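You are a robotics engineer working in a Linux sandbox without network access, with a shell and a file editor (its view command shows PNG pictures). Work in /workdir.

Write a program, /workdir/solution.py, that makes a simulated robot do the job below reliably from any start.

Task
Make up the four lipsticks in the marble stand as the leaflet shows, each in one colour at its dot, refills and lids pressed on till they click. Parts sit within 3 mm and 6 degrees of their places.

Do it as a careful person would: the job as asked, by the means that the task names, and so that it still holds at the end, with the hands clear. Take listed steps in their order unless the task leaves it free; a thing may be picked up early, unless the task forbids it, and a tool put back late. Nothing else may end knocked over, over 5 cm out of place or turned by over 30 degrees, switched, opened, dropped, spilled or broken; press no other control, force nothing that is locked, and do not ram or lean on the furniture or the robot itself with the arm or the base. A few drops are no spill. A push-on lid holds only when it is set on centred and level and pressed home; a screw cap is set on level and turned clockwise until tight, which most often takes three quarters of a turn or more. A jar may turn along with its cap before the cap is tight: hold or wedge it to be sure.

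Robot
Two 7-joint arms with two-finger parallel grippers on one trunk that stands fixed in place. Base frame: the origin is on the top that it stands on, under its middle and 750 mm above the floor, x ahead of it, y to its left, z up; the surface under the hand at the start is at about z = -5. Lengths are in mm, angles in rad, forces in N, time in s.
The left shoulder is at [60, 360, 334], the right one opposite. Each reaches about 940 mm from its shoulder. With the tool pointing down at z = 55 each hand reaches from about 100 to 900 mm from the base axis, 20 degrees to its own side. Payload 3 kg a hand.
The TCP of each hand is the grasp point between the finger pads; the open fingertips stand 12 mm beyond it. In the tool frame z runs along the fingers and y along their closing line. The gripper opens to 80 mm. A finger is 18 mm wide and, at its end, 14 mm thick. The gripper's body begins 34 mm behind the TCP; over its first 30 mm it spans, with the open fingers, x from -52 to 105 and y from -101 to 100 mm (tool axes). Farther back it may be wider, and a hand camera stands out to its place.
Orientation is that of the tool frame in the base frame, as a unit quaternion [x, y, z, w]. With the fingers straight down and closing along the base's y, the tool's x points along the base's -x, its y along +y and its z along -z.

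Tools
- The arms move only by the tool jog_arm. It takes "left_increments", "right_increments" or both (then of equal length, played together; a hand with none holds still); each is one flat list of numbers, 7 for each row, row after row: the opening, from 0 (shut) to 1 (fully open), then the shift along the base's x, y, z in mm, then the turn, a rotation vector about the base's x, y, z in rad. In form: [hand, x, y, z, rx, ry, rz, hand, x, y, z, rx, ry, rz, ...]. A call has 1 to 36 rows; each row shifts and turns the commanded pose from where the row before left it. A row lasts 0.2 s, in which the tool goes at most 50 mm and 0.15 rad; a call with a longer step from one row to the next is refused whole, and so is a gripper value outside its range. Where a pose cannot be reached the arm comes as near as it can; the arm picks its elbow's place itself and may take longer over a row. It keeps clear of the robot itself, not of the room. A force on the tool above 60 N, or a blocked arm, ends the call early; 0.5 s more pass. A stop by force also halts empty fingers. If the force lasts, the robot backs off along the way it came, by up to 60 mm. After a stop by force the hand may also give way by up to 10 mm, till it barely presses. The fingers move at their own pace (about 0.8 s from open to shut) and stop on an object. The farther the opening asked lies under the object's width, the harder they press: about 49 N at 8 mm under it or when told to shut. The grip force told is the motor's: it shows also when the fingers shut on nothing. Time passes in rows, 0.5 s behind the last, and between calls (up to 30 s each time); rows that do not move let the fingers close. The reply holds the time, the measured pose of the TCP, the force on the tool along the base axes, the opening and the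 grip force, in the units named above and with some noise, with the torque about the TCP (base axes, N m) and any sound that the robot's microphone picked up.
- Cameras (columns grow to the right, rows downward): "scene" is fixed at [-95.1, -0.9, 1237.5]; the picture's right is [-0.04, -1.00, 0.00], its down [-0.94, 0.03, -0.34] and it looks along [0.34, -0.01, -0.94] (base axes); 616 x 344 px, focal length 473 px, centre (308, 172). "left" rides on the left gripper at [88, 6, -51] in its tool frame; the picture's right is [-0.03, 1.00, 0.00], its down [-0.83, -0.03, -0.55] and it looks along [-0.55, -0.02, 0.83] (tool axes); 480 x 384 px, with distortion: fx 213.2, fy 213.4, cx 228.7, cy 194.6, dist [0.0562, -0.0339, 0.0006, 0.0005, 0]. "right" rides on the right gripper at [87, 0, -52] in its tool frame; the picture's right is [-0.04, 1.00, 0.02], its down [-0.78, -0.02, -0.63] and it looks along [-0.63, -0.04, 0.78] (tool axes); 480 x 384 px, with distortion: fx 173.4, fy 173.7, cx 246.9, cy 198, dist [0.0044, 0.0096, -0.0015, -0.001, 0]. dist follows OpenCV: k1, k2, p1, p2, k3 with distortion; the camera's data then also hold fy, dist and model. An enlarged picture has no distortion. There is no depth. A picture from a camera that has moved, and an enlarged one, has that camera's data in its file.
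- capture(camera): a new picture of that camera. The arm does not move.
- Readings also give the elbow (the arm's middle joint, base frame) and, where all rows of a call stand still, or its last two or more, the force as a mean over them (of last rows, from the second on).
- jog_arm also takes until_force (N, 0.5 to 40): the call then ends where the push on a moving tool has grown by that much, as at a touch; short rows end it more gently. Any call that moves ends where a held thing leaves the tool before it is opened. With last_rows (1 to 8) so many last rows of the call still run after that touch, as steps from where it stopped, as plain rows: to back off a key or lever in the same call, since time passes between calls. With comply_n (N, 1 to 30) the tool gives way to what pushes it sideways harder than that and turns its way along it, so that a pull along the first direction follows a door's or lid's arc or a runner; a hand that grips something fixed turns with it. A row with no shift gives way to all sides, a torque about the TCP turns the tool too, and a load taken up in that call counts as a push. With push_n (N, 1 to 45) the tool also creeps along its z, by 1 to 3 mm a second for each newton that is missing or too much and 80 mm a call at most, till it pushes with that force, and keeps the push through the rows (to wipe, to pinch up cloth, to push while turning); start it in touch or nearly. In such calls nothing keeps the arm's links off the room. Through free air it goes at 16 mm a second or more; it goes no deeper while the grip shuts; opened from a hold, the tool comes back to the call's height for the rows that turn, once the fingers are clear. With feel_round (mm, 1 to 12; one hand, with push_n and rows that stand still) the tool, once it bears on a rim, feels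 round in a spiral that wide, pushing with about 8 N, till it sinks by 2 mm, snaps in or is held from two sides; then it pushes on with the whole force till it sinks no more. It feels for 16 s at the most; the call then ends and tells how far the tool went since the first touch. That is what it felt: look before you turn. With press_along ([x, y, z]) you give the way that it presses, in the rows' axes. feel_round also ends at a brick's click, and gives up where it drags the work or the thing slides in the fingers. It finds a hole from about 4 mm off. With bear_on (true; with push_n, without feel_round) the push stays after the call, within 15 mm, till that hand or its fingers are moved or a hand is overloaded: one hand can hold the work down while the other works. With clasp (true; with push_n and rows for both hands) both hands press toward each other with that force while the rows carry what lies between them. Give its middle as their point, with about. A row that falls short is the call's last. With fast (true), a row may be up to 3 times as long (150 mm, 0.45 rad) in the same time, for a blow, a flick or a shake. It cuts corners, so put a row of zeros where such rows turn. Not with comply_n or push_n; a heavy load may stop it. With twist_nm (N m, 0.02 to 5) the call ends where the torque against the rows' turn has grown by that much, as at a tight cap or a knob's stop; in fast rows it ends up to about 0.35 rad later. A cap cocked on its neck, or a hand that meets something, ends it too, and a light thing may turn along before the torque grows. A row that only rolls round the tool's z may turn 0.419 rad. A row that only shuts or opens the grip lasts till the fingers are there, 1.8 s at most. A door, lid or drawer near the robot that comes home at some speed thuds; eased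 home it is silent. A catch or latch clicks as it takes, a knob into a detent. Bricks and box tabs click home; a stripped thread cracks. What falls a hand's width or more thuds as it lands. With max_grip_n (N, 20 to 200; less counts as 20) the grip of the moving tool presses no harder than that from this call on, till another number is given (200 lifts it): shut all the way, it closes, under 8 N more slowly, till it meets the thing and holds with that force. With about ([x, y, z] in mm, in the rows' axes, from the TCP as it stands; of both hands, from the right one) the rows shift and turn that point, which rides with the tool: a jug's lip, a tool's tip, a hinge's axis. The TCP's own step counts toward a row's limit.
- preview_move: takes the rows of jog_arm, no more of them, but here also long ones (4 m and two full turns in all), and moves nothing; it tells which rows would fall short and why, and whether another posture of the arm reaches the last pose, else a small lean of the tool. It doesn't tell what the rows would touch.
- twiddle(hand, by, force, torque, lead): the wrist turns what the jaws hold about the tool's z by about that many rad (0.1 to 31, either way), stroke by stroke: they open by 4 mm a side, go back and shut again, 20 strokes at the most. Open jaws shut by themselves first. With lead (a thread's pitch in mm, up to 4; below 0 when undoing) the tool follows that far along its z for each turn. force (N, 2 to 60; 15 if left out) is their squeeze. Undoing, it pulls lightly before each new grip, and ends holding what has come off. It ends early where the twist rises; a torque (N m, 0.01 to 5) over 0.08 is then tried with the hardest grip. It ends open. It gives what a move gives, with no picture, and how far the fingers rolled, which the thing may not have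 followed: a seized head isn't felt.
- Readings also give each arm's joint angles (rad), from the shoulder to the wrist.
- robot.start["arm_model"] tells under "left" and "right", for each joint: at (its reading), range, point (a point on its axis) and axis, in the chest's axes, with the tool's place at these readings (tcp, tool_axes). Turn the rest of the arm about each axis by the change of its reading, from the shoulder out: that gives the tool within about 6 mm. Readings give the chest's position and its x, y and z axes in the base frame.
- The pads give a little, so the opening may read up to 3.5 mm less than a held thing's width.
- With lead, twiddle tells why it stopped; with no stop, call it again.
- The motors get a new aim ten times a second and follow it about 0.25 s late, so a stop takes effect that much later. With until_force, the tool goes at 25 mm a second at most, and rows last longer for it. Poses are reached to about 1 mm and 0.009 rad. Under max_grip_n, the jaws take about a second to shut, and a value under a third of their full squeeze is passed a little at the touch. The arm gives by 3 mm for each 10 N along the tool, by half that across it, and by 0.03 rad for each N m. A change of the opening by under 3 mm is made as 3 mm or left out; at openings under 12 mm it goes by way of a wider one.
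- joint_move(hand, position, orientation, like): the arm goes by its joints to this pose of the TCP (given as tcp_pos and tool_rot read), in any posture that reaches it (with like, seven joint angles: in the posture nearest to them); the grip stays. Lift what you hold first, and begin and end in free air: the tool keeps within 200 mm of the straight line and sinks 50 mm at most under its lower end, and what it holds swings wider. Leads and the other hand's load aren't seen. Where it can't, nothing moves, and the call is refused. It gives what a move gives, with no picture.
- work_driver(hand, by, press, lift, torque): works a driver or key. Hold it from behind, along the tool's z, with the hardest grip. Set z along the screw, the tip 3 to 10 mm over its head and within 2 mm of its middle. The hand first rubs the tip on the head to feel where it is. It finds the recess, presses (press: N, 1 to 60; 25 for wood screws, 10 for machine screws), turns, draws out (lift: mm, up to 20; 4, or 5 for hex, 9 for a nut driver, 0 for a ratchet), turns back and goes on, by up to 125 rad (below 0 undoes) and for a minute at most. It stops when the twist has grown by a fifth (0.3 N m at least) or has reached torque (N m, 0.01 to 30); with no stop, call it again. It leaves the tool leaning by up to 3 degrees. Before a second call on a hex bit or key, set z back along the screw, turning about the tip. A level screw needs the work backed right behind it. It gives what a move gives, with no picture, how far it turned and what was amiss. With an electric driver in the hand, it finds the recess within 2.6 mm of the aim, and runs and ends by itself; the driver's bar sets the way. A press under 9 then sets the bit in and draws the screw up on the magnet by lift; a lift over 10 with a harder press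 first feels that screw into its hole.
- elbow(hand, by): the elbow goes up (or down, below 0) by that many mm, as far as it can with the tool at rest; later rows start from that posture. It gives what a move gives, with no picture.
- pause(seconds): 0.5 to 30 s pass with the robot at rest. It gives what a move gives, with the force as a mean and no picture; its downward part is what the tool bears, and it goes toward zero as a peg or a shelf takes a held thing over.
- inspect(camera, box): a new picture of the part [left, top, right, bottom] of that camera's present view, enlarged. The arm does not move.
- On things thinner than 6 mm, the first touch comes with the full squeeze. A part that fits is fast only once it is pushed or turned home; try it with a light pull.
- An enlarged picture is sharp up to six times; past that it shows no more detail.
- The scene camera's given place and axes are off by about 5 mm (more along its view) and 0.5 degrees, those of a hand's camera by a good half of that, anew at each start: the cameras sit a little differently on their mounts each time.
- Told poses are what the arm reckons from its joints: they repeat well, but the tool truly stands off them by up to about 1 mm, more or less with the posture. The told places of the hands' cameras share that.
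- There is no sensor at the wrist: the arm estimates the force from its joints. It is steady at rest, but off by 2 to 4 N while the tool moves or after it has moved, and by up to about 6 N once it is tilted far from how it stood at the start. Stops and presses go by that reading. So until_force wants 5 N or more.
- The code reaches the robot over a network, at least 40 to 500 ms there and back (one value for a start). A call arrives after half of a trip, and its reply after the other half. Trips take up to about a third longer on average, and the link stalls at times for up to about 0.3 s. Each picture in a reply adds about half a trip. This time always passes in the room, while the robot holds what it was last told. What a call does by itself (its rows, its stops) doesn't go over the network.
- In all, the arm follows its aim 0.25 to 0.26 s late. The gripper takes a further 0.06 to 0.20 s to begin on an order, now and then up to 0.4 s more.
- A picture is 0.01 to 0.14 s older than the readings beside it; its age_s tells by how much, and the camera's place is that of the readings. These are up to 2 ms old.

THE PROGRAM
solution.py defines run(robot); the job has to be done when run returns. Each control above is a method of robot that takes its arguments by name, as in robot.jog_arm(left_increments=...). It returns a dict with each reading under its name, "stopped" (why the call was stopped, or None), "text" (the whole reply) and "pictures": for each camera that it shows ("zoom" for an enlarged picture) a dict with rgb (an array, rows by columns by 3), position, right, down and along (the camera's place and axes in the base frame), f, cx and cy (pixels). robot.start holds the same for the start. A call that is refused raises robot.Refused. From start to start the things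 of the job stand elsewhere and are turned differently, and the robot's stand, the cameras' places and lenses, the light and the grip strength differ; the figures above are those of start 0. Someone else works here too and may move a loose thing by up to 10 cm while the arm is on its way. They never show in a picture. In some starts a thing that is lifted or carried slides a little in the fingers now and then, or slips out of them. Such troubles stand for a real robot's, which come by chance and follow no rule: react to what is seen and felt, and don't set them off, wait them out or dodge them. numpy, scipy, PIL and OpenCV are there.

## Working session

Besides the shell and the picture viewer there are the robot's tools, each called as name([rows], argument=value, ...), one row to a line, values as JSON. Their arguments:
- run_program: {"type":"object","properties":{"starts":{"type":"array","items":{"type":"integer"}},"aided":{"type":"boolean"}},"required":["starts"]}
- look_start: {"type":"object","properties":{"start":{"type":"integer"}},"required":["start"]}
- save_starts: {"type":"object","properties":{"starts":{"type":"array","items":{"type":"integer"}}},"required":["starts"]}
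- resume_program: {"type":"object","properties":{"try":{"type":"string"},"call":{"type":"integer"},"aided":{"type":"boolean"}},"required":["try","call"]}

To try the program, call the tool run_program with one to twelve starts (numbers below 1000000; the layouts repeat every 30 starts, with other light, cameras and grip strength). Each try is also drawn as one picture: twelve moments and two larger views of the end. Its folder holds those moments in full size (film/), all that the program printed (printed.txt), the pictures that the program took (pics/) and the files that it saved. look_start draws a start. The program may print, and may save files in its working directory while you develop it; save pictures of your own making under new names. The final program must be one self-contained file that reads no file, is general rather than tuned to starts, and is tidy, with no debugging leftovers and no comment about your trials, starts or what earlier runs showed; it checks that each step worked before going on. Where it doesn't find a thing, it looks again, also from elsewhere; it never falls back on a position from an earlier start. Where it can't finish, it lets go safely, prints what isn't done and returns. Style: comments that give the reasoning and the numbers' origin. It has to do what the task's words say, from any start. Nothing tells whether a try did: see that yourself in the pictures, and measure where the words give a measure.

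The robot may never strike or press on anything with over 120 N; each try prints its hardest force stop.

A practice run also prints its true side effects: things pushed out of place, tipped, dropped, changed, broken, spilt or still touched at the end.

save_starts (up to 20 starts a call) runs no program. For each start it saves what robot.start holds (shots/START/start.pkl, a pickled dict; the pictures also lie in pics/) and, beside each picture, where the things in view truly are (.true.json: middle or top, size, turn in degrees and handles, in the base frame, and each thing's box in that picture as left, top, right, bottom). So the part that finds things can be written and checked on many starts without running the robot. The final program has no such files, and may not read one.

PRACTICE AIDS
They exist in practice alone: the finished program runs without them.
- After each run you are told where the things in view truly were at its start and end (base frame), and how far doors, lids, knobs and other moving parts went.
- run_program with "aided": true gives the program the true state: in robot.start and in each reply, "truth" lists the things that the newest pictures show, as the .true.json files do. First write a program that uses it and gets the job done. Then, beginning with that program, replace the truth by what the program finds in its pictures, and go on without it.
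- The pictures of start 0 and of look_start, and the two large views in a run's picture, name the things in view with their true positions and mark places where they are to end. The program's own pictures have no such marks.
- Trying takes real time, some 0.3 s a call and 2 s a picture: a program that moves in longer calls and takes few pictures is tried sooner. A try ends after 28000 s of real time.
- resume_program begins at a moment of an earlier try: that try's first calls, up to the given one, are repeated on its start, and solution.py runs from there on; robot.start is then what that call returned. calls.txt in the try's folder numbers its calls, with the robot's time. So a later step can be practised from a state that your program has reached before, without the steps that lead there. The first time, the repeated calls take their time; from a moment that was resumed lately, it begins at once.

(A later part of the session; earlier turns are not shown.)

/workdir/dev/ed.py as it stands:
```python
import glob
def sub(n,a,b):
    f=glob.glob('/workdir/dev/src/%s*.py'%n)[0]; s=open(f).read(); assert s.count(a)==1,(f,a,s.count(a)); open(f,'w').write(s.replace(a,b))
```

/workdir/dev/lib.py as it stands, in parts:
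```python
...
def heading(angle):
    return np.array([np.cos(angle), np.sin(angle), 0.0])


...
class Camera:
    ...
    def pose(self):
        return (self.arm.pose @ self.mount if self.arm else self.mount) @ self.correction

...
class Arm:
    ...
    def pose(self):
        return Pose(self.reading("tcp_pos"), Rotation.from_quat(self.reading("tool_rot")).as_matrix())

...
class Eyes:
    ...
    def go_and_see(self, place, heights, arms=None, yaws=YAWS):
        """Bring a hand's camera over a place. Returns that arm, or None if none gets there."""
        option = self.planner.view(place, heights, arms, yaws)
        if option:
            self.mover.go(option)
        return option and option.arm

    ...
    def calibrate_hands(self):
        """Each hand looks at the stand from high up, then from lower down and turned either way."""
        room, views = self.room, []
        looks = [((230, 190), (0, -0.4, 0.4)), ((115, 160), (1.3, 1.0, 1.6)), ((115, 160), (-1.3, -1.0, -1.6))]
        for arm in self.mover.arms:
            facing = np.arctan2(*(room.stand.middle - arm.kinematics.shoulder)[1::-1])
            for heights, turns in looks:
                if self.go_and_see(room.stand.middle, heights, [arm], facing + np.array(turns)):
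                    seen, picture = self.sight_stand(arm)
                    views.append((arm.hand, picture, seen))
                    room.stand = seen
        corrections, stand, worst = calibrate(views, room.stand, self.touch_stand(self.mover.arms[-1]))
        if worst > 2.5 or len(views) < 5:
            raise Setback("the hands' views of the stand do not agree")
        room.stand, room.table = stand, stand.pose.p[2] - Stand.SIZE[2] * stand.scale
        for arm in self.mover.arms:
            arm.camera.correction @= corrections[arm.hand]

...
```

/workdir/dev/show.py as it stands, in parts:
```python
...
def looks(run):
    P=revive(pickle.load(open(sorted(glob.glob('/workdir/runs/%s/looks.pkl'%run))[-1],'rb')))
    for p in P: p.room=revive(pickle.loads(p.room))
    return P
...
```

```bash
cd /workdir/dev && cat src/90_job.py
```

```text
# ------------------------------------------------------------------- the job

HARDEST_PRESS = 55.0   # N; a click takes up to 42, the reading is off by up to 6, and the robot stops at 60
MOST_SETBACKS = 12     # for one part


class Job:
    def __init__(self, robot):
        self.link, self.room = Link(robot), Room()
        self.arms = [Arm(self.link, hand) for hand in HANDS]
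        self.mover = Mover(self.arms, self.room)
        self.planner = Planner(self.mover)
        self.eyes = Eyes(self.link, self.planner)
        self.setbacks = collections.Counter()
        self.stale = False   # whether the whole table wants a new look

    def approach(self, key, plan):
        """Bring a hand before a loose part, and plan anew after a close look at it."""
        for looks in range(4):
            option = plan(self.room.loose[key])
            if not option:
                raise Blocked(f"there is no room for a hand at the {self.room.loose[key]}")
            option.arm.let_go(max(option.opening, 26))   # so that the fingers do not hide the part
            if looks and is_before(option.arm, option.poses[1]):
                break
            self.mover.go(option)
            if looks < 3:
                self.planner.spurned.append(option.poses[1])
                self.eyes.look_closely(option.arm, key)
                self.planner.spurned.pop()
        option.arm.let_go(option.opening)
        option.arm.line(backed(option.poses[1], 42))
        return option

    def nudge(self, key):
        """Slide a part, slowly and with little more than a touch, to where there is more room round it."""
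        option = self.approach(key, self.planner.nudge)
        part, arm, (_, start, *_, end) = self.room.loose[key], option.arm, option.poses
        self.planner.spurned.append(start)
        if arm.feel_to(start, 5.0) < 3:
            sink = 3.5 * (start.p[2] - FINGERTIP > part.middle[2])   # on the part's back, that bears with 10 N
            arm.line(start.shifted(-sink * UP), 1.5, rest=2)
            arm.line(end.shifted(-sink * UP), 3.0, until_force=40 if sink else TOUCH)   # a dragged part judders
            self.room.loose[key] = part.at(part.pose.shifted((arm.pose.p - start.p) * [1, 1, 0]))
        arm.line(backed(arm.pose, HOVER), 10.0)

    def pick(self, key):
        option = self.approach(key, self.planner.grasp)
        part, arm, (hover, grip, clear, lifted) = self.room.loose[key], option.arm, option.poses
        if arm.feel_to(grip, 5.0) < 3:
            arm.close_on(part, option.grip.span, option.grip.squeeze)
        if not arm.load:
            self.planner.spurned.append(grip)
            arm.let_go(option.opening)
            arm.line(hover)
            raise Setback(f"the {arm.hand} hand did not get hold of the {part}")
        del self.room.loose[key]
        for goal, step in ((clear, 5.0), (lifted, 15.0)):
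            arm.line(goal, step)
        arm.check_hold()

    def put_down(self, arm):
        """Set the held part on a free piece of the table, from where it can be taken in a better grip."""
        option = self.planner.free_place(arm)
        if not option:
            raise Setback(f"there is no free place for the {arm.load}")
        above, down = option.poses
        self.mover.go(option)
        arm.line(down.shifted(20 * UP))
        arm.feel_to(down.shifted(-4 * UP), 2.5)
        self.room.loose[arm.load.key] = arm.held
        arm.let_go(option.opening)
        arm.line(above)

    def hand_over(self, giver):
        """A part that was taken by its foot goes to the other hand, which takes it by its top."""
        taker = self.mover.partner(giver)
        postures = self.planner.handover(giver)
        if not postures:
            return self.put_down(giver)
        width = 2 * giver.load.radius
        self.mover.park(taker)
        taker.let_go(width + 2 * PLAYS[0])
        for arm, posture in zip((giver, taker), postures):
            self.mover.travel(arm, posture)
            giver.check_hold()
        hover = taker.pose
        self.eyes.see_load(giver, taker.camera.look_at(ball(giver.held.middle, 42)))
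        part = giver.held
        grip = Pose(part.pose.world(UP * top_grip_height(part)), frame(-part.axis, hover.R[:, 0]))
        giving = Hand(giver, giver.pose.p, giver.pose.R, giver.opening)
        gap = Hand(taker, grip.p, grip.R, taker.opening).gap_to(giving)[0]
        if gap < 2 or not hover.near(backed(grip, HOVER), 25, 0.25):
            raise Setback(f"the {part} has shifted in the {giver.hand} hand")
        taker.line(backed(grip, 42))
        if taker.feel_to(grip, 5.0) < 3:
            taker.close_on(part, width)
        if not taker.load:
            taker.let_go(width + 2 * PLAYS[0])
            taker.line(backed(grip, HOVER))
            raise Setback(f"the {taker.hand} hand did not get hold of the {part}")
        giver.let_go(width + 2 * PLAYS[1])
        giver.line(backed(giver.pose, 40))
        taker.check_hold()

    def press(self, arm):
        """Push down in steps, each mm of which adds about 3 N, until it clicks; then take the push off."""
        for _ in range(18):
            spare = HARDEST_PRESS - arm.force[2]
            if self.link.clicked or spare < 3:
                break
            arm.jog(-UP * (2 if spare > 10 else 1), np.zeros(3), 2, rest=2)
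        if arm.aim.p[2] < arm.pose.p[2]:
            arm.jog((arm.pose.p[2] - arm.aim.p[2]) * UP, np.zeros(3), 3)
        return self.link.clicked

    def press_lid(self, arm, top):
        """A lid's smooth wall may slide through the pads before it clicks, so the shut fingertips press on its top."""
        touching, opening = Pose(top + TIP_REACH * UP, frame(-UP, arm.pose.R[:, 0])), arm.opening
        arm.line(touching.shifted(10 * UP), 12.0)
        arm.set_opening(0)
        arm.feel_to(touching.shifted(-4 * UP), 1.2)
        self.press(arm)
        arm.line(touching.shifted(10 * UP), 5.0)
        arm.let_go(opening)
        return self.link.clicked

    def come_off(self, arm, key):
        """Rise from a seated part. Should it cling to a pad, it is wiped off while its hole still guides it."""
        rise = 8.0   # half the depth of a hole
        raised = arm.pose.shifted(rise * UP)
        arm.line(raised, 4.0, rest=1)
        for stroke in (6, 8, 10, 10):   # 10 mm keep the fingers off the neighbours
            if not self.eyes.has_risen(arm, key, rise):
                break
            for side in (1, -1, 0):
                arm.line(raised.shifted(side * stroke * raised.R[:, 0]), 4.0)

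    def lower_in(self, arm, home, above):
        """Slide the held part into its seat; a refill, whose soft bullet cannot be pressed on, until it clicks."""
        part, mouth = arm.load, self.planner.mouth(arm.load)
        held_up = arm.line(home.shifted((mouth + 3) * UP), 4.0, rest=2, until_force=2 * TOUCH)
        arm.check_hold()
        if held_up:
            raise Lost(f"something is in the way of the {part}")
        self.link.clicked = False
        arm.feel_to(home.shifted(-4 * UP), 2.5)
        arm.check_hold()
        # Holes, cases and sleeves are all over 14 mm deep; the clicks lie in the last few.
        deep_enough = home.p[2] + (3 if part.kind == "case" else 7)
        if deep_enough < arm.pose.p[2] < home.p[2] + mouth + 2:
            arm.feel_for_hole()
        gone_in = arm.pose.p[2] < deep_enough
        if not gone_in or (part.kind == "refill" and not self.press(arm)):
            arm.line(Pose([*arm.pose.p[:2], above.p[2]], arm.pose.R), 8.0)
            raise Setback(f"the {part} did not " + ("click" if gone_in else "go in"))

    def insert(self, arm):
        part, option = arm.load, self.planner.insertion(arm, arm.load)
        if not option:
            return self.put_down(arm)
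        above, _, planned = option.poses
        self.mover.go(option)
        self.planner.spurned.append(planned)
        foot = self.eyes.see_seat(arm)
        home = setting_down(arm.load, foot, UP, planned.R)
        if not (held_by_top(arm.load) and home.near(planned, 5, 0.06)):
            self.planner.spurned.pop()
            raise Setback(f"the {part} has shifted in the {arm.hand} hand")
        self.lower_in(arm, home, above)
        arm.let_go(option.opening)
        self.come_off(arm, part.key)
        fast = part.kind != "lid" or self.link.clicked or self.press_lid(arm, foot + part.length * UP)
        arm.line(home.shifted(HOVER * UP), 12.0)
        if not fast:
            self.room.loose[part.key] = self.room.stand.seat(*part.key)
            raise Setback(f"the {part} did not click")
        self.planner.spurned.pop()
        self.note_seated(part.key)
        self.eyes.check_home(arm, part.key)

    def note_seated(self, key):
        self.room.loose.pop(key, None)
        self.room.seated.add(key)
        self.link.clicked = False

    def next_part(self, keys):
        """Lying parts next to the stand go first, before tall ones in it are in the hand's way."""
        def rank(key):
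            part = self.room.loose[key]
            option = self.planner.grasp(part)
            return (not option, self.setbacks[key] // 3, bool(option) and option.grip.squeeze < 200,
                    part.stands, self.room.stand.box.distance(part.middle))
        return min(keys, key=rank)

    def bring_home(self, key):
        """From wherever the part is: take it, turn it over or shift it as needed, and put it in."""
        for _ in range(8):
            holder = next((arm for arm in self.arms if arm.load), None)
            if not holder:
                try:
                    self.pick(key)
                except Blocked:
                    self.make_room(key)
            elif holder.load.key != key or self.setbacks[key] % 4 == 3:
                self.setbacks[key] += holder.load.key == key   # a grip that keeps failing is given up once
                self.put_down(holder)
            elif held_by_top(holder.load):
                self.insert(holder)
            else:
                self.hand_over(holder)
            if key in self.room.seated:
                return
        raise Setback("no grip leads on")

    def make_room(self, key):
        part = self.room.loose[key]
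        neighbours = [other for other in self.room.loose.values()
                      if other is not part and other.distance(part.surface()).min() < 30 and self.planner.grasp(other)]
        if neighbours:
            self.pick(min(neighbours, key=lambda other: other.distance(part.middle)).key)
        else:
            self.nudge(key)

    def find_all(self):
        """Every part has to be known, if only so that no hand runs into it."""
        wanted = {key for key in self.eyes.missing() if self.setbacks[key] < MOST_SETBACKS}
        for attempt in range(4):
            if self.stale or (attempt and wanted & self.eyes.missing()):
                self.eyes.survey()
                self.stale = False
            self.eyes.search(wanted)
        for key in wanted & self.eyes.missing():
            self.setbacks[key] = MOST_SETBACKS
        # A part that slipped over its seat may have clicked in as it landed. Lifting it would lift its case.
        for key, part in list(self.room.loose.items()):
            if self.link.clicked and np.linalg.norm(part.middle - self.room.stand.seat(*key).middle) < 5:
                self.note_seated(key)

    def recover(self, setback):
        """Note what the hands still hold, and lift them clear."""
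        print(f"Setback: {setback}.")
        for arm in self.arms:
            if arm.load and arm.opening < THINNEST:
                arm.let_go(FULL_OPENING / 2)
            if arm.pose.p[2] < self.room.table + 110:
                arm.line(Pose([*arm.pose.p[:2], self.room.table + 120], arm.pose.R))
        if isinstance(setback, Blocked):   # with nothing else left, what failed before gets another chance
            self.planner.spurned.clear()
        self.stale |= isinstance(setback, (Lost, Blocked)) or bool(self.eyes.missing())

    def due(self):
        """The parts still to do in the first of the leaflet's steps that is not finished."""
        for kind in KINDS:
            keys = [(kind, colour) for colour in range(4) if self.room.is_ready_for(kind, colour)
                    and (kind, colour) not in self.room.seated and self.setbacks[kind, colour] < MOST_SETBACKS]
            if keys:
                return keys
        return []

    def work(self):
        while keys := self.due():
            key = next((arm.load.key for arm in self.arms if arm.load and arm.load.key in keys), None)
            try:
                if self.stale or not key:
                    self.find_all()
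                if key or set(keys) & set(self.room.loose):
                    key = key or self.next_part([k for k in keys if k in self.room.loose])
                    self.bring_home(key)
            except Setback as setback:
                self.setbacks[key or keys[0]] += 2 if isinstance(setback, Blocked) else 1
                self.recover(setback)

    def prepare(self):
        for _ in range(3):
            try:
                for arm in self.arms:
                    arm.line(Pose([*arm.pose.p[:2], 400], arm.pose.R), 40.0)
                self.eyes.get_to_know()
                return True
            except Setback as setback:
                print(f"Setback: {setback}.")
        return False

    def finish(self):
        """Leave nothing in the hands, take them clear, and tell what is not done."""
        for arm in 2 * self.arms:   # the second round makes up for a setback in the first
            try:
                if arm.load:
                    self.put_down(arm)
                self.mover.park(arm)
            except Setback as setback:
                self.recover(setback)
        done = self.room.seated - self.room.doubtful
        undone = [f"{COLOURS[colour]} {kind}" for kind in KINDS for colour in range(4) if (kind, colour) not in done]
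        print("Not in place: " + ", ".join(undone) + "." if undone else "All four lipsticks are made up.")


def run(robot):
    job = Job(robot)
    if job.prepare():
        job.work()
    job.finish()
```

```bash
cd /workdir/dev && cat src/75_grasps.py | sed -n 1,400p | grep -n "def view" -A28; grep -n "def heading" -A4 src/*.py; cat lg.sh; ls ../runs | tail -14; cat ../runs/055_start135/printed.txt | head -60
```

```text
146:    def view(self, place, heights, arms=None, yaws=YAWS):
147-        """A pose from which a hand's camera sees the place in the middle of its picture."""
148-        options = []
149-        for arm, (rank, height), yaw in itertools.product(arms or self.mover.arms, enumerate(heights), yaws):
150-            lens = arm.camera.mount.p
151-            # 30 degrees off the vertical, the parts show their sides and their gold does not glare.
152-            back = (height - lens[2]) * np.tan(np.radians(30)) - lens[0]
153-            options.append(Option(arm, [downward(place + height * UP - back * heading(yaw), yaw)], 0.7 * rank,
154-                                  plays=(arm.opening / 2,)))
155-        return self.mover.choose(options, limit=3.5)   # no look is worth a contorted arm
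156-
157-    def grasp(self, part):
158-        """Poses: for the look, the grip, and lifted."""
159-        screens, sequels = self.room.blocks() + self.room.parts([part.key]), {}
160-        neighbours = [solid for solid in screens if solid.distance(part.middle) < 70]
161-
162-        def sequel(arm, grip):
163-            load = as_load(part, grip.pose)
164-            name = (arm, round(grip.span), *np.round(load.axis, 1), round(load.pose.local(np.zeros(3))[2] / 3))
165-            if name not in sequels:
166-                if held_by_top(load):
167-                    insertion = self.insertion(arm, load)
168-                    sequels[name] = min(0.5 * insertion.cost, 5) if insertion else 6
169-                else:
170-                    sequels[name] = 0 if self.handover_rolls(arm, load, grip.span) else 4
171-            return sequels[name] + 4 * hidden_share(arm, backed(grip.pose, HOVER), part.surface()[18::3], screens)
172-
173-        best, families = None, [standing_grips] if part.stands else [crosswise_grips, lengthwise_grips]
174-        for (leans, good_enough), family in itertools.product([(LEANS, 14), (MORE_LEANS, 19)], families):
src/10_geometry.py:36:def heading(angle):
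src/10_geometry.py-37-    return np.array([np.cos(angle), np.sin(angle), 0.0])
src/10_geometry.py-38-
src/10_geometry.py-39-
src/10_geometry.py-40-def frame(z, x):
#!/bin/sh
# lg.sh run from to
sed -n "$2,$3p" /workdir/runs/$1/log.txt | grep -v -E ' joi .*dq 0.[01]. *$' | grep -v 'plan grasp' | sed 's/stopped in row/STOP/;s/([a-z]* hand): the force on the tool changed by as mu[ch]*//;s/  */ /g' | cut -c1-${4:-150}
053_start112
054_start112
055_start112
055_start124
055_start127
055_start128
055_start131
055_start133
055_start134
055_start135
055_start136
055_start137
055_start142
055_start149
Setback: the left hand did not get hold of the orange refill.
Setback: the purple refill has shifted in the right hand.
Setback: the red refill has shifted in the left hand.
Setback: the red refill is not where it was.
Setback: the red refill is not where it was.
Setback: the right hand did not get hold of the orange refill.
Setback: the right hand did not get hold of the orange refill.
Setback: the left hand did not get hold of the orange refill.
Setback: the red refill is not where it was.
Setback: the left hand did not get hold of the red refill.
Setback: the left hand did not get hold of the red refill.
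Setback: the left hand did not get hold of the orange refill.
Setback: the red refill is not where it was.
All four lipsticks are made up.
```

```bash
cd /workdir/dev && python3 - <<'E'
from ed import sub
sub('80','''            facing = np.arctan2(*(room.stand.middle - arm.kinematics.shoulder)[1::-1])
            for heights, turns in looks:
                if self.go_and_see(room.stand.middle, heights, [arm], facing + np.array(turns)):
''','''            offset = (room.stand.middle - arm.kinematics.shoulder)[:2]
            facing = np.arctan2(offset[1], offset[0])
            # An arm cannot fold closer than 320 mm to its shoulder, so it looks a little beyond a near stand.
            beyond = max(370 - np.linalg.norm(offset), 0) * heading(facing)
            for heights, turns in looks:
                if self.go_and_see(room.stand.middle + beyond, heights, [arm], facing + np.array(turns)):
''')
E
grep -n "Setback" ../runs/055_start135/log.txt; wc -l ../runs/055_start135/log.txt; ls ../runs/055_start135
```

```text
1172 ../runs/055_start135/log.txt
calls.txt
film
film.png
log.txt
looks.pkl
pics
printed.txt
solution.py
```

```bash
cd /workdir/dev && cat dbg.py; grep -n -i -E "refill" ../runs/055_start135/log.txt | grep -v "plan grasp" | cut -c1-190 | head -90
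```

```text
# ---- development logging (not part of the final program)
import pickle, time, traceback
_LOG = open('log.txt', 'w', buffering=1); _PICS = []; _J = {}; _N = [0]
np.set_printoptions(precision=1, suppress=True, linewidth=200)
def _log(*a): print(*a, file=_LOG)
_call = Link.call
def _c(self, control, **k):
    _N[0] += 1
    try: r = _call(self, control, **k)
    except Setback as e: _log('   #%d REFUSED' % _N[0], e); raise
    h = k.get('hand') or next((x[:-11] for x in k if x.endswith('_increments')), None)
    if h:
        extra = [l[:150] for l in r['text'].splitlines() if l.startswith('heard') or 'reach' in l or 'short' in l]
        dq = ' dq %.2f' % np.abs(np.array(r[h + '_joint angles']) - k['like']).max() if 'like' in k else ''
        _log('   #%d %.0fs %s %s' % (_N[0], r['clock'], control[:3], h[0]), np.array(r[h + '_tcp_pos']), 'F', np.array(r[h + '_force']), 'o', r[h + '_opening'], dq, (r['stopped'] or '')[:70], *extra)
    return r
Link.call = _c
_take = Camera.take
def _t(self, *a, **k):
    p = _take(self, *a, **k); p.fits = []; p.number = len(_PICS); p.cam = self.name; p.call = _N[0]
    room = _J['job'].room; p.room = pickle.dumps(_plain(room))
    q = __import__('copy').copy(p); q.rgb = np.uint8(np.clip(p.rgb, 0, 255)); _PICS.append(q); return p
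Camera.take = _t
def _plain(o):
    if isinstance(o, (Pose, Box, Part, Stand, Rack, Leaflet, Room, Picture)):
        return {'__c': type(o).__name__, **{k: _plain(np.uint8(np.clip(v, 0, 255)) if k == 'rgb' else v) for k, v in vars(o).items()}}
    if isinstance(o, (list, tuple)): return type(o)(_plain(v) for v in o)
    if isinstance(o, dict): return {k: _plain(v) for k, v in o.items()}
    return o
_fit = fit
def fit(thing, picture, slack, reach=4.0, screens=(), axes=np.eye(3)):
    r = _fit(thing, picture, slack, reach, screens, axes)
    if hasattr(picture, 'fits'):
        picture.fits.append((r[0], list(screens), thing))
        _log('  fit pic%d' % picture.number, thing if isinstance(thing, Part) else type(thing).__name__, 'sup %.2f' % r[1], 'd', (r[0].middle - thing.middle) @ axes, 'rot', np.degrees(turn_between(thing.pose.R, r[0].pose.R)) @ axes)
    return r
def _wrap(cls, name):
    f = getattr(cls, name)
    def g(self, *a, **k):
        t = time.process_time(); show = lambda v: v.hand if isinstance(v, Arm) else str(v)[:60] if isinstance(v, (Part, tuple, Setback, np.ndarray, set)) else ''
        if cls is not Planner: _log(name.upper() if cls is Job else ' ' + name, *map(show, a))
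        r = f(self, *a, **k)
        if cls is Planner: _log('  plan', name, *map(show, a), '->', 'none' if r is None else '%s cost %.1f w %.1f o %.1f z %s x %s' % (r.arm.hand, r.cost, r.width, r.opening, r.poses[0].R[:, 2], r.poses[0].R[:, 0]) if isinstance(r, Option) else 'ok', '%.1fs' % (time.process_time() - t))
        if name == 'note_parts': _log('    ', '; '.join('%s %s %s' % (p, p.middle.round().astype(int), p.axis) for p in map(self.room.loose.get, r) if p))
        return r
    setattr(cls, name, g)
for _n in 'nudge pick put_down hand_over insert recover make_room press come_off'.split(): _wrap(Job, _n)
for _n in 'note_parts survey look_round look_closely see_seat check_home touch_stand'.split(): _wrap(Eyes, _n)
for _n in 'nudge grasp handover free_place view'.split(): _wrap(Planner, _n)
_init = Job.__init__
def _i(self, robot): _J['job'] = self; _init(self, robot)
Job.__init__ = _i
_run = run
def run(robot):
    try: _run(robot)
    except Exception: _log(traceback.format_exc()); raise
    finally: pickle.dump(_plain(_PICS), open('looks.pkl', 'wb'))
7:     orange lid [ 474 -204    7] [-0.1  1.   0. ]; red lid [ 309 -337    7] [-0.2 -1.   0. ]; purple lid [407 296   7] [0.6 0.8 0. ]; pink lid [ 361 -188    7] [0.7 0.7 0. ]; orange refill
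41:     orange lid [ 461 -187    5] [-0.1  1.   0. ]; red lid [ 295 -317    5] [-0.2 -1.   0. ]; pink lid [ 349 -170    5] [0.7 0.7 0. ]; purple lid [402 312   5] [0.6 0.8 0. ]; orange refil
53:     red case [407 194  11] [0. 0. 1.]; pink refill [480 210   2] [-0.9  0.3  0. ]
213:PICK ('refill', 1)
221: look_closely left ('refill', 1)
224:     orange refill [ 474 -108    2] [-0.8 -0.6  0. ]
225:  fit pic44 orange refill sup 0.93 d [-0.1 -0.1 -0. ] rot [ 0.1 -0.2  0. ]
230:RECOVER the left hand did not get hold of the orange refill
236:PICK ('refill', 2)
242: look_closely left ('refill', 2)
244:     pink refill [480 211   2] [-0.9  0.3  0. ]
245:  fit pic45 pink refill sup 0.94 d [-0.1  0.   0. ] rot [-0.  -0.1  0. ]
262:PICK ('refill', 2)
270: look_closely right ('refill', 2)
272:     pink refill [398 198   2] [-0.9  0.5  0. ]
273:  fit pic46 pink refill sup 0.97 d [-0.1 -0.   0.1] rot [0.3 0.5 0.3]
288:  fit pic47 pink refill sup 0.94 d [-0.1 -0.1  0.2] rot [-0.   0.3  0.1]
304:  fit pic48 pink refill sup 0.92 d [-0.3  0.5 -0.7] rot [ 0.2 -0.1 -0. ]
311:COME_OFF left ('refill', 2)
313:  fit pic49 pink refill sup 0.82 d [-0.1  0.7 -0.3] rot [-0.7  0.5 -0. ]
314:  fit pic49 pink refill sup 0.33 d [-0.3  0.4 -0. ] rot [0.  0.1 0. ]
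316: check_home left ('refill', 2)
318:  fit pic50 pink refill sup 0.76 d [-0.2  0.1 -0.8] rot [-0.   0.1 -0. ]
322:PICK ('refill', 3)
329: look_closely right ('refill', 3)
331:     purple refill [430  -7  22] [0. 0. 1.]
332:  fit pic51 purple refill sup 0.41 d [ 0.1 -0.3  0. ] rot [-0.4 -0.2 -0. ]
344:  fit pic52 purple refill sup 0.37 d [0.1 0.2 0.2] rot [-0.   0.2  0. ]
345:  fit pic52 purple refill sup 0.85 d [ 6.5 -0.3 -6.2] rot [0.  0.5 0. ]
346:  fit pic52 purple refill sup 0.79 d [-0.4 -0.3 -5.8] rot [-0.1 -0.9 -0. ]
347:  fit pic52 purple refill sup 0.76 d [  1.   -0.4 -10.4] rot [-0.1  0.7 -0. ]
348:  fit pic52 purple refill sup 0.56 d [ 5.4 -0.5 -8.5] rot [-0.3  2.9  0. ]
349:  fit pic52 purple refill sup 0.79 d [11.9 -0.3 -5. ] rot [-0.   1.6 -0. ]
350:  fit pic52 purple refill sup 0.90 d [10.3 -0.3 -0.5] rot [ 0.   0.4 -0. ]
353:RECOVER the purple refill has shifted in the right hand
363:PICK ('refill', 3)
367: look_closely right ('refill', 3)
369:     purple refill [359 160  22] [0. 0. 1.]
370:  fit pic53 purple refill sup 0.93 d [ 0.1  0.  -0. ] rot [0.1 0.2 0. ]
381:  fit pic54 purple refill sup 0.90 d [-0.1 -0.5 -0. ] rot [-0.1 -0.2  0. ]
393:COME_OFF right ('refill', 3)
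395:  fit pic55 purple refill sup 0.81 d [-0.7 -0.2 -0.2] rot [ 0.2 -0.7 -0. ]
396:  fit pic55 purple refill sup 0.29 d [-0.3 -0.2 -0. ] rot [ 0.3 -0.   0. ]
398: check_home right ('refill', 3)
400:  fit pic56 purple refill sup 0.74 d [-0.1 -0.1 -1. ] rot [ 0.1 -0.   0. ]
403:PICK ('refill', 0)
411: look_closely left ('refill', 0)
413:     red refill [416  39  22] [0. 0. 1.]
414:  fit pic57 red refill sup 0.39 d [ 0.1  0.  -0. ] rot [-0.  -0.1  0. ]
425:  fit pic58 red refill sup 0.21 d [-0.   0.1 -0.1] rot [-0. -0. -0.]
426:  fit pic58 red refill sup 0.82 d [ 3.1  0.2 -5.9] rot [ 0.1 -0.8  0. ]
427:  fit pic58 red refill sup 0.13 d [ 1.5  0.3 -0.2] rot [ 0.1  6.9 -0. ]
428:  fit pic58 red refill sup 0.12 d [ 1.7  0.  -4.6] rot [ 0.1 11.2 -0. ]
429:  fit pic58 red refill sup 0.55 d [ 2.1  0.  -8.8] rot [-0.1  3.3  0. ]
430:  fit pic58 red refill sup 0.77 d [ 9.4  0.1 -5.5] rot [ 0.   0.3 -0. ]
431:  fit pic58 red refill sup 0.75 d [6.4 0.1 0. ] rot [ 0.1  0.6 -0. ]
432:  fit pic58 red refill sup 0.84 d [ 0.3  0.2 -0.2] rot [ 0.1 -1.3  0. ]
433:  fit pic58 red refill sup 0.81 d [ 4.5  0.2 -5.8] rot [ 0.1 10.3  0. ]
434:  fit pic58 red refill sup 0.79 d [ 1.7  0.1 -5.7] rot [  0.  -11.3  -0. ]
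435:  fit pic58 red refill sup 0.47 d [ 5.3  0.1 -4.9] rot [ 0.1 12.7  0. ]
436:  fit pic58 red refill sup 0.36 d [-6.2  0.2  1.2] rot [-0.  -2.7  0. ]
437:  fit pic58 red refill sup 0.33 d [ 4.8  0.1 -2.6] rot [-0.1 20.5 -0.1]
438:  fit pic58 red refill sup 0.35 d [-5.2  0.2  1. ] rot [ -0.1 -12.3   0. ]
439:  fit pic58 red refill sup 0.22 d [ 5.5  0.1 -0.8] rot [-0.2 24.2 -0.1]
440:  fit pic58 red refill sup 0.27 d [-1.8  0.2  0. ] rot [ -0.  -18.9   0. ]
441:  fit pic58 red refill sup 0.08 d [5.  0.  4.7] rot [-0.2 17.3 -0.2]
442:  fit pic58 red refill sup 0.26 d [-1.7  0.2  0.6] rot [ -0.  -30.1   0. ]
443:  fit pic58 red refill sup 0.17 d [1.7 0.1 3.5] rot [0.  2.4 0. ]
444:  fit pic58 red refill sup 0.13 d [ 2.5 -0.2  2. ] rot [-0.  -8.4  0. ]
445:  fit pic58 red refill sup 0.10 d [-0.7 -0.5 -4. ] rot [-0.   3.4 -0. ]
446:  fit pic58 red refill sup 0.23 d [-2.6 -0.2 -5. ] rot [ 0.  -7.5 -0.1]
449:RECOVER the red refill has shifted in the left hand
459:PICK ('refill', 0)
463: look_closely left ('refill', 0)
465:     red refill [413  58  22] [0. 0. 1.]
466:  fit pic59 red refill sup 0.34 d [-0.2 -0.2 -0. ] rot [-0.   0.1  0. ]
469: look_closely left ('refill', 0)
472:  fit pic60 red refill sup 0.00 d [ 0. -0. -0.] rot [ 0.  0. -0.]
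477:     red refill [393  43  22] [0. 0. 1.]; orange refill [ 473 -108    2] [-0.8 -0.7  0. ]
478:RECOVER the red refill is not where it was
481:PICK ('refill', 0)
484: look_closely left ('refill', 0)
486:     red refill [384  64  22] [0. 0. 1.]
487:  fit pic62 red refill sup 0.26 d [ 0.6  1.1 -0. ] rot [ 0.1 -0.1  0. ]
492:     red refill [387  55  22] [0. 0. 1.]; orange refill [ 473 -108    2] [-0.8 -0.6  0. ]
493:RECOVER the red refill is not where it was
496:PICK ('refill', 1)
503: look_closely right ('refill', 1)
506:     orange refill [ 474 -108    2] [-0.8 -0.6  0. ]
507:  fit pic64 orange refill sup 0.85 d [-0. -0.  0.] rot [ 0.1 -0.1 -0. ]
```

View /workdir/runs/055_start135/film.png

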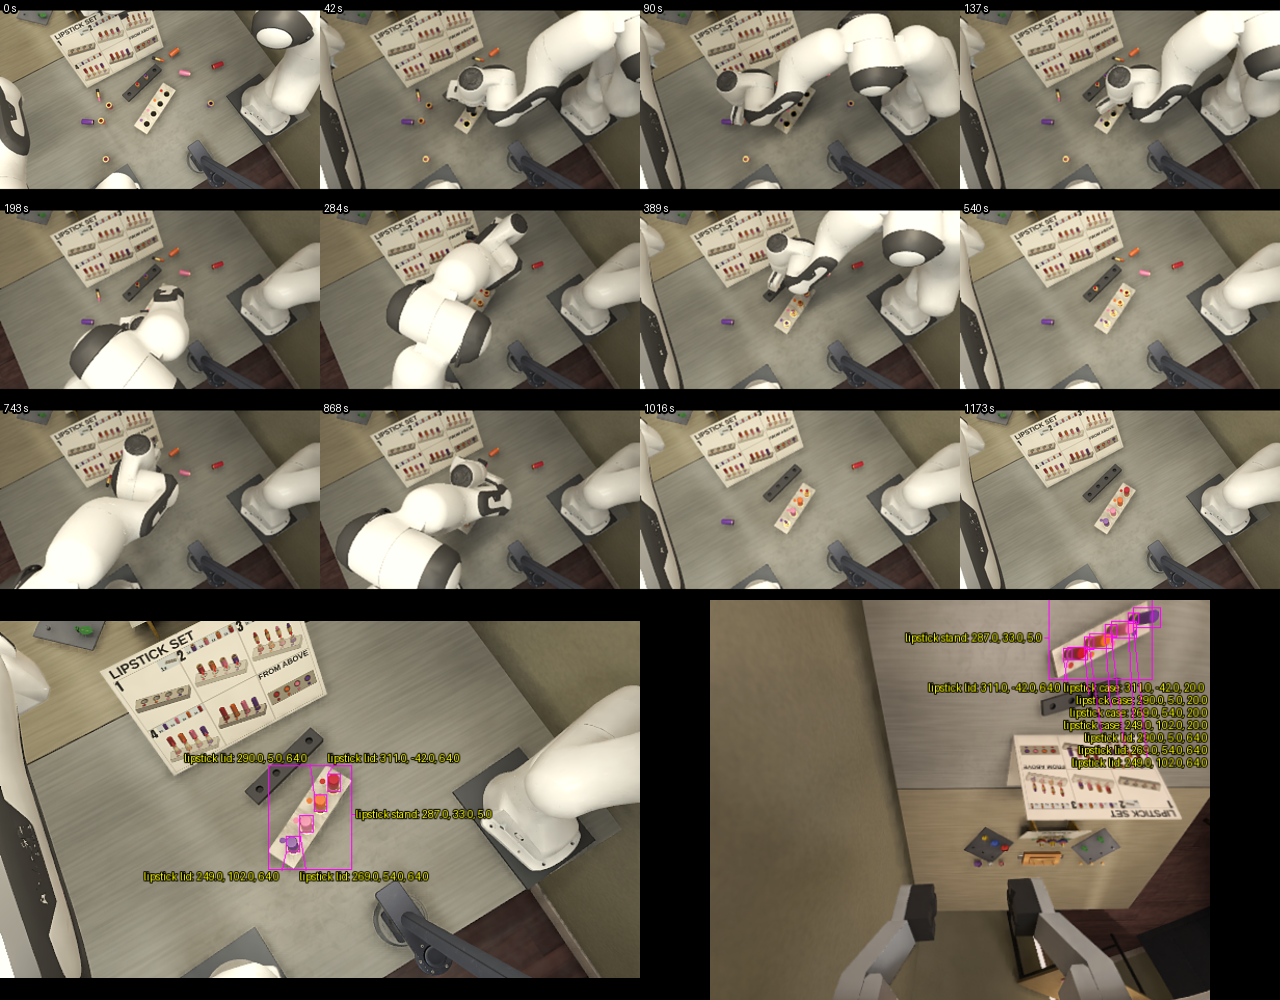

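```bash
cd /workdir/dev && grep -n -i "rack" ../runs/055_start135/log.txt | head; ./lg.sh 055_start135 213 234 200; grep -n "def find_rack" -A48 src/60_finding.py; cat show.py
```

```text
PICK ('refill', 1)
 look_closely left ('refill', 1)
 fit pic44 Leaflet sup 1.00 d [-0. -1.4 0. ] rot [ 0. 0. -0.1]
 note_parts 
 orange refill [ 474 -108 2] [-0.8 -0.6 0. ]
 fit pic44 orange refill sup 0.93 d [-0.1 -0.1 -0. ] rot [ 0.1 -0.2 0. ]
 #153 279s jog l [ 459.3 -120.6 47.2] F [ 0.4 0.8 -0.7] o 34.2 
 #154 281s jog l [ 466.9 -113.9 22.4] F [-0.1 -0.8 1.2] o 34.2 STOP 8 
 #155 282s jog l [ 453.5 -124.9 63. ] F [-0.7 0.4 0.3] o 34.2 
RECOVER the left hand did not get hold of the orange refill
 #156 284s jog l [ 452.9 -125.4 111.9] F [ 0.3 -0.4 0.2] o 34.2 
113:def find_rack(view, room):
114-    """The rack is the dark block of its size: its outline is tried at all places and turns."""
115-    scale = room.stand.scale
116-    near = room.rack.pose.p if room.rack else room.leaflet.pose.world([0, -60, 0])
117-    near = np.array([*near[:2], room.table + Rack.SIZE[2] * scale / 2])
118-    light = np.log(view.value + 10)
119-    slopes = np.dstack([ndimage.gaussian_filter(light, 0.7 / view.cell, order=order) for order in ((0, 1), (1, 0))])
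120-    # All sharp edges count alike, and the soft ones of shadows not at all.
121-    slopes = unit(slopes) * ramp(np.linalg.norm(slopes, axis=-1, keepdims=True) / view.cell, 0.03, 0.07)
122-    slopes[~view.valid | view.mask(lambda places: np.linalg.norm(places - near, axis=-1) > 400, near[2])] = 0
123-    stride, half = round(1.6 / view.cell), 100
124-    slopes = np.float32(cv2.GaussianBlur(slopes, (0, 0), 2.5 / view.cell))[::stride, ::stride]
125-    slopes = np.pad(slopes, ((half, half), (half, half), (0, 0)))
126-    guesses = []
127-    for yaw in np.radians(np.arange(0, 180, 2.5)):
128-        rack = Rack(Pose(near, turn(UP * yaw)), scale)
129-        points, normals, _ = rack.outline(view)
130-        offsets = np.round((view.project(rack.pose.world(points)) - view.project(near)) / stride)
131-        kernel = np.zeros((2 * half + 1, 2 * half + 1, 2), np.float32)
132-        kernel[tuple(np.int32(np.clip(offsets + half, 0, 2 * half)).T[::-1])] = normals
133-        _, score, _, at = cv2.minMaxLoc(cv2.matchTemplate(slopes, kernel, cv2.TM_CCORR))
134-        guesses.append((score, rack.at(Pose(view.on_level(np.array(at) * stride, near[2]), rack.pose.R))))
135-    score, rack = max(guesses, key=lambda guess: guess[0])
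136-    rack, support = fit(rack, view, (5, 5, 0, 0, 0, 0.05), 7.0, [room.stand.box])
137-    return rack if support > 0.4 else None
138-
139-
140-def resting_ways(place, room):
141-    """How a part may rest near a place: (kind, axis, height of its middle, sunk, hole or None, odds)."""
142-    scale, stand = room.stand.scale, room.stand
143-    floors = [(room.table, 1.0)] + [(thing.box.pose.p[2] + thing.box.half[2], 0.9) for thing in (stand, room.rack)
144-                                    if thing and thing.box.distance(place) < 40]
145-    for kind in KINDS:
146-        part = Part(kind, 0, None, scale)
147-        for floor, odds in floors:
148-            yield kind, UP, floor + part.length / 2, 0.0, None, odds
149-            if kind != "refill":
150-                yield kind, -UP, floor + part.length / 2, 0.0, None, odds * 0.95
151-            for axis in ROUND:
152-                yield kind, axis, floor + part.radius, 0.0, None, odds
153-        holes = [(stand.seat(kind, colour).pose.p, stand.pose.p[2] + SEATS["lid"] * scale * (kind != "case"))
154-                 for colour in range(4) if (kind, colour) not in room.seated
155-                 and (kind == "case" or ("case", colour) in room.seated)]
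156-        if kind == "refill" and room.rack:
157-            holes += [(foot, room.table + Rack.SIZE[2] * scale) for foot in room.rack.pose.world(Rack.FLOORS * scale)]
158-        for foot, rim in holes:
159-            if np.linalg.norm(foot - place) < 130:
160-                yield kind, UP, foot[2] + part.length / 2, rim - foot[2], foot, 1.05
161-            # A case that falls on a hole may stick in its mouth, leaning by 30 to 75 degrees.
from data import *
import lib
def revive(o):
    if isinstance(o,dict) and '__c' in o:
        x=object.__new__(getattr(lib,o['__c'])); x.__dict__.update({k:np.float32(v) if k=='rgb' else revive(v) for k,v in o.items() if k!='__c'}); return x
    if isinstance(o,(list,tuple)): return type(o)(revive(v) for v in o)
    if isinstance(o,dict): return {k:revive(v) for k,v in o.items()}
    return o
def looks(run):
    P=revive(pickle.load(open(sorted(glob.glob('/workdir/runs/%s/looks.pkl'%run))[-1],'rb')))
    for p in P: p.room=revive(pickle.loads(p.room))
    return P
def draw(p):
    im=bgr(p.rgb); last={}
    for t,s,_ in p.fits: last[str(t) if isinstance(t,Part) else type(t)]=(t,s)
    for t,s in last.values(): im=overlay(p,t,screens=s,im=im)
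    cv2.putText(im,str(p.number),(5,25),0,.8,(0,255,255),2); return im
if __name__=='__main__':
    P=looks(sys.argv[1]); ids=[int(i) for i in sys.argv[2].split(',')]; c=min(len(ids),4)
    mont([draw(P[i]) for i in ids],c,'/workdir/dev/a.png',int(sys.argv[3]) if len(sys.argv)>3 else 360*c)
```

```bash
cd /workdir/dev && ./build.sh dbg.py >/dev/null 2>&1; cat build.sh; cat > r1.py <<'E'
from show import *
import lib
P=looks(sys.argv[1])
print([(p.number,p.cam,p.call) for p in P[:30]])
for p in P: 
    r=p.room.rack
    if p.number%6==0: print(p.number,p.cam, r and r.pose.p, p.room.leaflet and p.room.leaflet.pose.p)
E
python3 r1.py 055_start135; sed -n 1,112p src/60_finding.py
```

```text
#!/bin/sh
cd /workdir && cat dev/src/*.py > dev/lib.py && cat dev/lib.py $@ > solution.py && python3 -c "import ast;ast.parse(open('solution.py').read())"
[(0, 'scene', 9), (1, 'scene', 10), (2, 'scene', 11), (3, 'scene', 12), (4, 'scene', 13), (5, 'scene', 14), (6, 'scene', 15), (7, 'scene', 16), (8, 'scene', 17), (9, 'left', 20), (10, 'left', 22), (11, 'left', 24), (12, 'right', 29), (13, 'right', 31), (14, 'right', 33), (15, 'scene', 43), (16, 'scene', 44), (17, 'scene', 45), (18, 'scene', 46), (19, 'scene', 47), (20, 'scene', 48), (21, 'scene', 49), (22, 'scene', 50), (23, 'scene', 51), (24, 'scene', 52), (25, 'right', 56), (26, 'right', 64), (27, 'right', 69), (28, 'right', 71), (29, 'right', 74)]
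0 scene None None
6 scene None None
12 right [429.69  -0.32   5.3 ] [537.78  19.88  -1.  ]
18 scene [429.69  -0.32   5.3 ] [537.78  19.88  -1.  ]
24 scene [429.69  -0.32   5.3 ] [537.78  19.88  -1.  ]
30 right [235.85  17.08   2.68] [528.68  36.13  -3.59]
36 left [235.85  17.08   2.68] [528.68  36.13  -3.59]
42 right [235.85  17.08   2.68] [528.68  36.13  -3.59]
48 left [235.85  17.08   2.68] [527.32  36.22  -3.59]
54 right [235.85  17.08   2.68] [527.32  36.22  -3.59]
60 left [235.85  17.08   2.68] [527.32  36.22  -3.59]
66 left [235.85  17.08   2.68] [528.84  36.11  -3.59]
72 right [235.85  17.08   2.68] [528.84  36.11  -3.59]
78 right [235.85  17.08   2.68] [528.84  36.11  -3.59]
84 left [235.85  17.08   2.68] [529.06  36.1   -3.59]
90 right [235.85  17.08   2.68] [529.06  36.1   -3.59]
96 left [235.85  17.08   2.68] [529.06  36.1   -3.59]
102 left [235.85  17.08   2.68] [529.06  36.1   -3.59]


# ------------------------------------------------------------ finding things


class TopView(Picture):
    """Pictures from one place, joined and seen as by a camera there that looks straight down."""

    def __init__(self, pictures, low, high, z, cell):
        eye = pictures[0].pose.p
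        rows, columns = np.int32((np.array(high) - low)[:2] / cell)
        super().__init__(np.zeros((rows, columns, 3), np.float32), (eye[2] - z) / cell,
                         np.array([high[1] - eye[1], high[0] - eye[0]]) / cell, Pose(eye, frame(-UP, [0, -1, 0])))
        self.cell, self.valid = cell, np.zeros((rows, columns), bool)
        for picture in pictures:
            seen = self.mask(picture.shows, z)
            rgb = cv2.warpPerspective(picture.rgb, self.matrix @ np.linalg.inv(picture.matrix), (columns, rows),
                                      borderMode=cv2.BORDER_REPLICATE)
            shared = seen & self.valid
            if shared.sum() > 100:   # each picture has its own exposure
                rgb *= np.median((self.rgb[shared] + 1) / (rgb[shared] + 1))
            self.rgb[seen], self.valid[seen] = rgb[seen], True
        if self.valid.any():
            self.rgb[~self.valid] = np.median(self.rgb[self.valid][::7], axis=0)
        self.value = self.rgb.max(axis=-1)
        self.level = np.median(self.value[::4, ::4])
        stride = int(10 / cell)
        usual = ndimage.percentile_filter(self.value[::stride, ::stride], 45, 21)   # most of any 210 mm is table
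        self.table_light = cv2.resize(usual, (columns, rows)) + 1
        self.like = likeness(self.rgb, self.table_light)

    def mask(self, test, z):
        """A test of places on the level z, for all pixels (worked out for every third)."""
        grid = np.stack(np.meshgrid(*(np.arange(1, size + 1, 3) for size in self.size)), axis=-1)
        coarse = test(self.on_level(grid, z))
        return np.kron(coarse, np.ones((3, 3), bool))[:self.size[1], :self.size[0]]

    def blobs(self, mask, least, most):
        """Patches with an area (mm^2) between the bounds, the largest first, each as its pixels."""
        labels = ndimage.label(mask)[0]
        patches = [np.argwhere(labels[window] == k + 1)[:, ::-1] + [window[1].start, window[0].start]
                   for k, window in enumerate(ndimage.find_objects(labels))]
        return sorted((p for p in patches if least < len(p) * self.cell ** 2 < most), key=len, reverse=True)


def find_stand(view, room):
    """Any two coloured dots at a multiple of the pitch suggest a stand; its other dots and its holes confirm it."""
    known = room.stand
    top = known.pose.p[2] if known else room.table + Stand.SIZE[2]
    tinted = view.like[..., :4].sum(axis=-1)
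    spots = [view.on_level(blob.mean(axis=0), top) for blob in view.blobs(tinted > 0.3, 50, 330)]
    guesses = []
    for (a, b), (i, j) in itertools.product(itertools.permutations(spots, 2), itertools.combinations(range(4), 2)):
        scale = np.linalg.norm(b - a) / (Stand.DOTS[j, 0] - Stand.DOTS[i, 0])
        if not 0.85 < scale < 1.15:
            continue
        axes = frame(UP, b - a)
        pose = Pose((a + b) / 2 - axes @ (Stand.DOTS[i] + Stand.DOTS[j]) * scale / 2, axes)
        if known:   # its size then tells its distance
            pose.p, scale = view.pose.p + (pose.p - view.pose.p) * known.scale / scale, known.scale
        dots, holes, marble = (view.sample(view.project(pose.world((centres[:, None] + radius * ROUND) * scale)))
                               for centres, radius in ((Stand.DOTS, 5), (Stand.HOLES, 6), (Stand.HOLES, 19)))
        like = likeness(dots, view.level).mean(axis=1)
        colours = known.colours if known else max(itertools.permutations(range(4)),
                                                  key=lambda order: like[range(4), order].sum())
        # Whether it is empty or filled, a hole is darker than the marble in its green.
        darker = ramp(holes[..., 1].mean(axis=1) / np.percentile(marble[..., 1], 70), 0.95, 0.6)
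        guesses.append((like[range(4), colours].sum() + darker.sum(), Stand(pose, scale, colours)))
    for score, stand in sorted(guesses, key=lambda guess: -guess[0])[:3]:
        stand, support = fit(stand, view, (9, 9, 9, 0, 0, 0.05), 3.0, [stand.seat(*key) for key in room.seated])
        if score > (4.5 if known else 6.4) and support > 0.3:
            return stand
    return None


def find_leaflet(view, room):
    """The leaflet's foot is the nearest sharp, straight line that is much longer than stand or rack."""
    light = np.log(view.value + 10)
    yaws, across, ahead = np.radians(np.arange(-30, 30, 0.3)), np.arange(-480.0, 480, 4), np.arange(250.0, 700)
    flat = np.stack(np.meshgrid(ahead, across, [room.table + 3], indexing="ij"), axis=-1)[:, :, 0]
    sharpness = np.abs(ndimage.gaussian_filter(light, (0.8, 1.5), order=(1, 0))) / view.cell
    sharpness[~ndimage.binary_erosion(view.valid, iterations=4)] = 0

    def lines(yaw):
        turned = cv2.remap(sharpness, np.float32(view.project(flat @ turn(UP * yaw).T)), None, cv2.INTER_LINEAR)
        return ramp(ndimage.maximum_filter1d(turned, 3, axis=0), 0.02, 0.05)

    # How much of each stretch of 360 mm is line.
    share = np.array([np.float16(ndimage.uniform_filter1d(lines(yaw), 90, mode="constant")) for yaw in yaws])
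    at_yaw, at_ahead, at_across = np.nonzero(share > max(0.93 * share.max(), 0.7))
    if not len(at_yaw):
        return None
    middles = ahead[at_ahead] * np.cos(yaws[at_yaw]) - across[at_across] * np.sin(yaws[at_yaw])
    k = int(np.median(at_yaw[middles < middles.min() + 40]))
    lined, row = lines(yaws[k]), at_ahead[at_yaw == k].min() + 2
    # The printed frame runs along just above the foot; with it, the line's ends stand out from things beside it.
    along = np.minimum(lined[row - 2:row + 3].max(axis=0), lined[row + 6:row + 18].max(axis=0))
    gain = np.cumsum(along - 0.5)
    first, last = np.unravel_index(np.argmax(np.triu(gain - gain[:, None])), (len(gain),) * 2)
    # The line is that of the shadow, 4 mm before the board's edge, which is 4 mm off the table.
    foot = turn(UP * yaws[k]) @ [ahead[row] + 4, (across[first] + across[last]) / 2 + 2, room.table + 4]
    return Leaflet(Pose(foot, turn(UP * (yaws[k] - np.pi / 2))), across[last] - across[first] + 4)


def table_in(view, room):
    """The pixels that show the table, and neither the leaflet's drawings nor the room beyond."""
    blank = 30.0   # the leaflet has no drawings up to this height
    return view.valid & view.mask(
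        lambda places: (room.tabletop().distance(places) < blank) & ~room.leaflet.box.hides(view.pose.p, places),
        room.table + blank)
```

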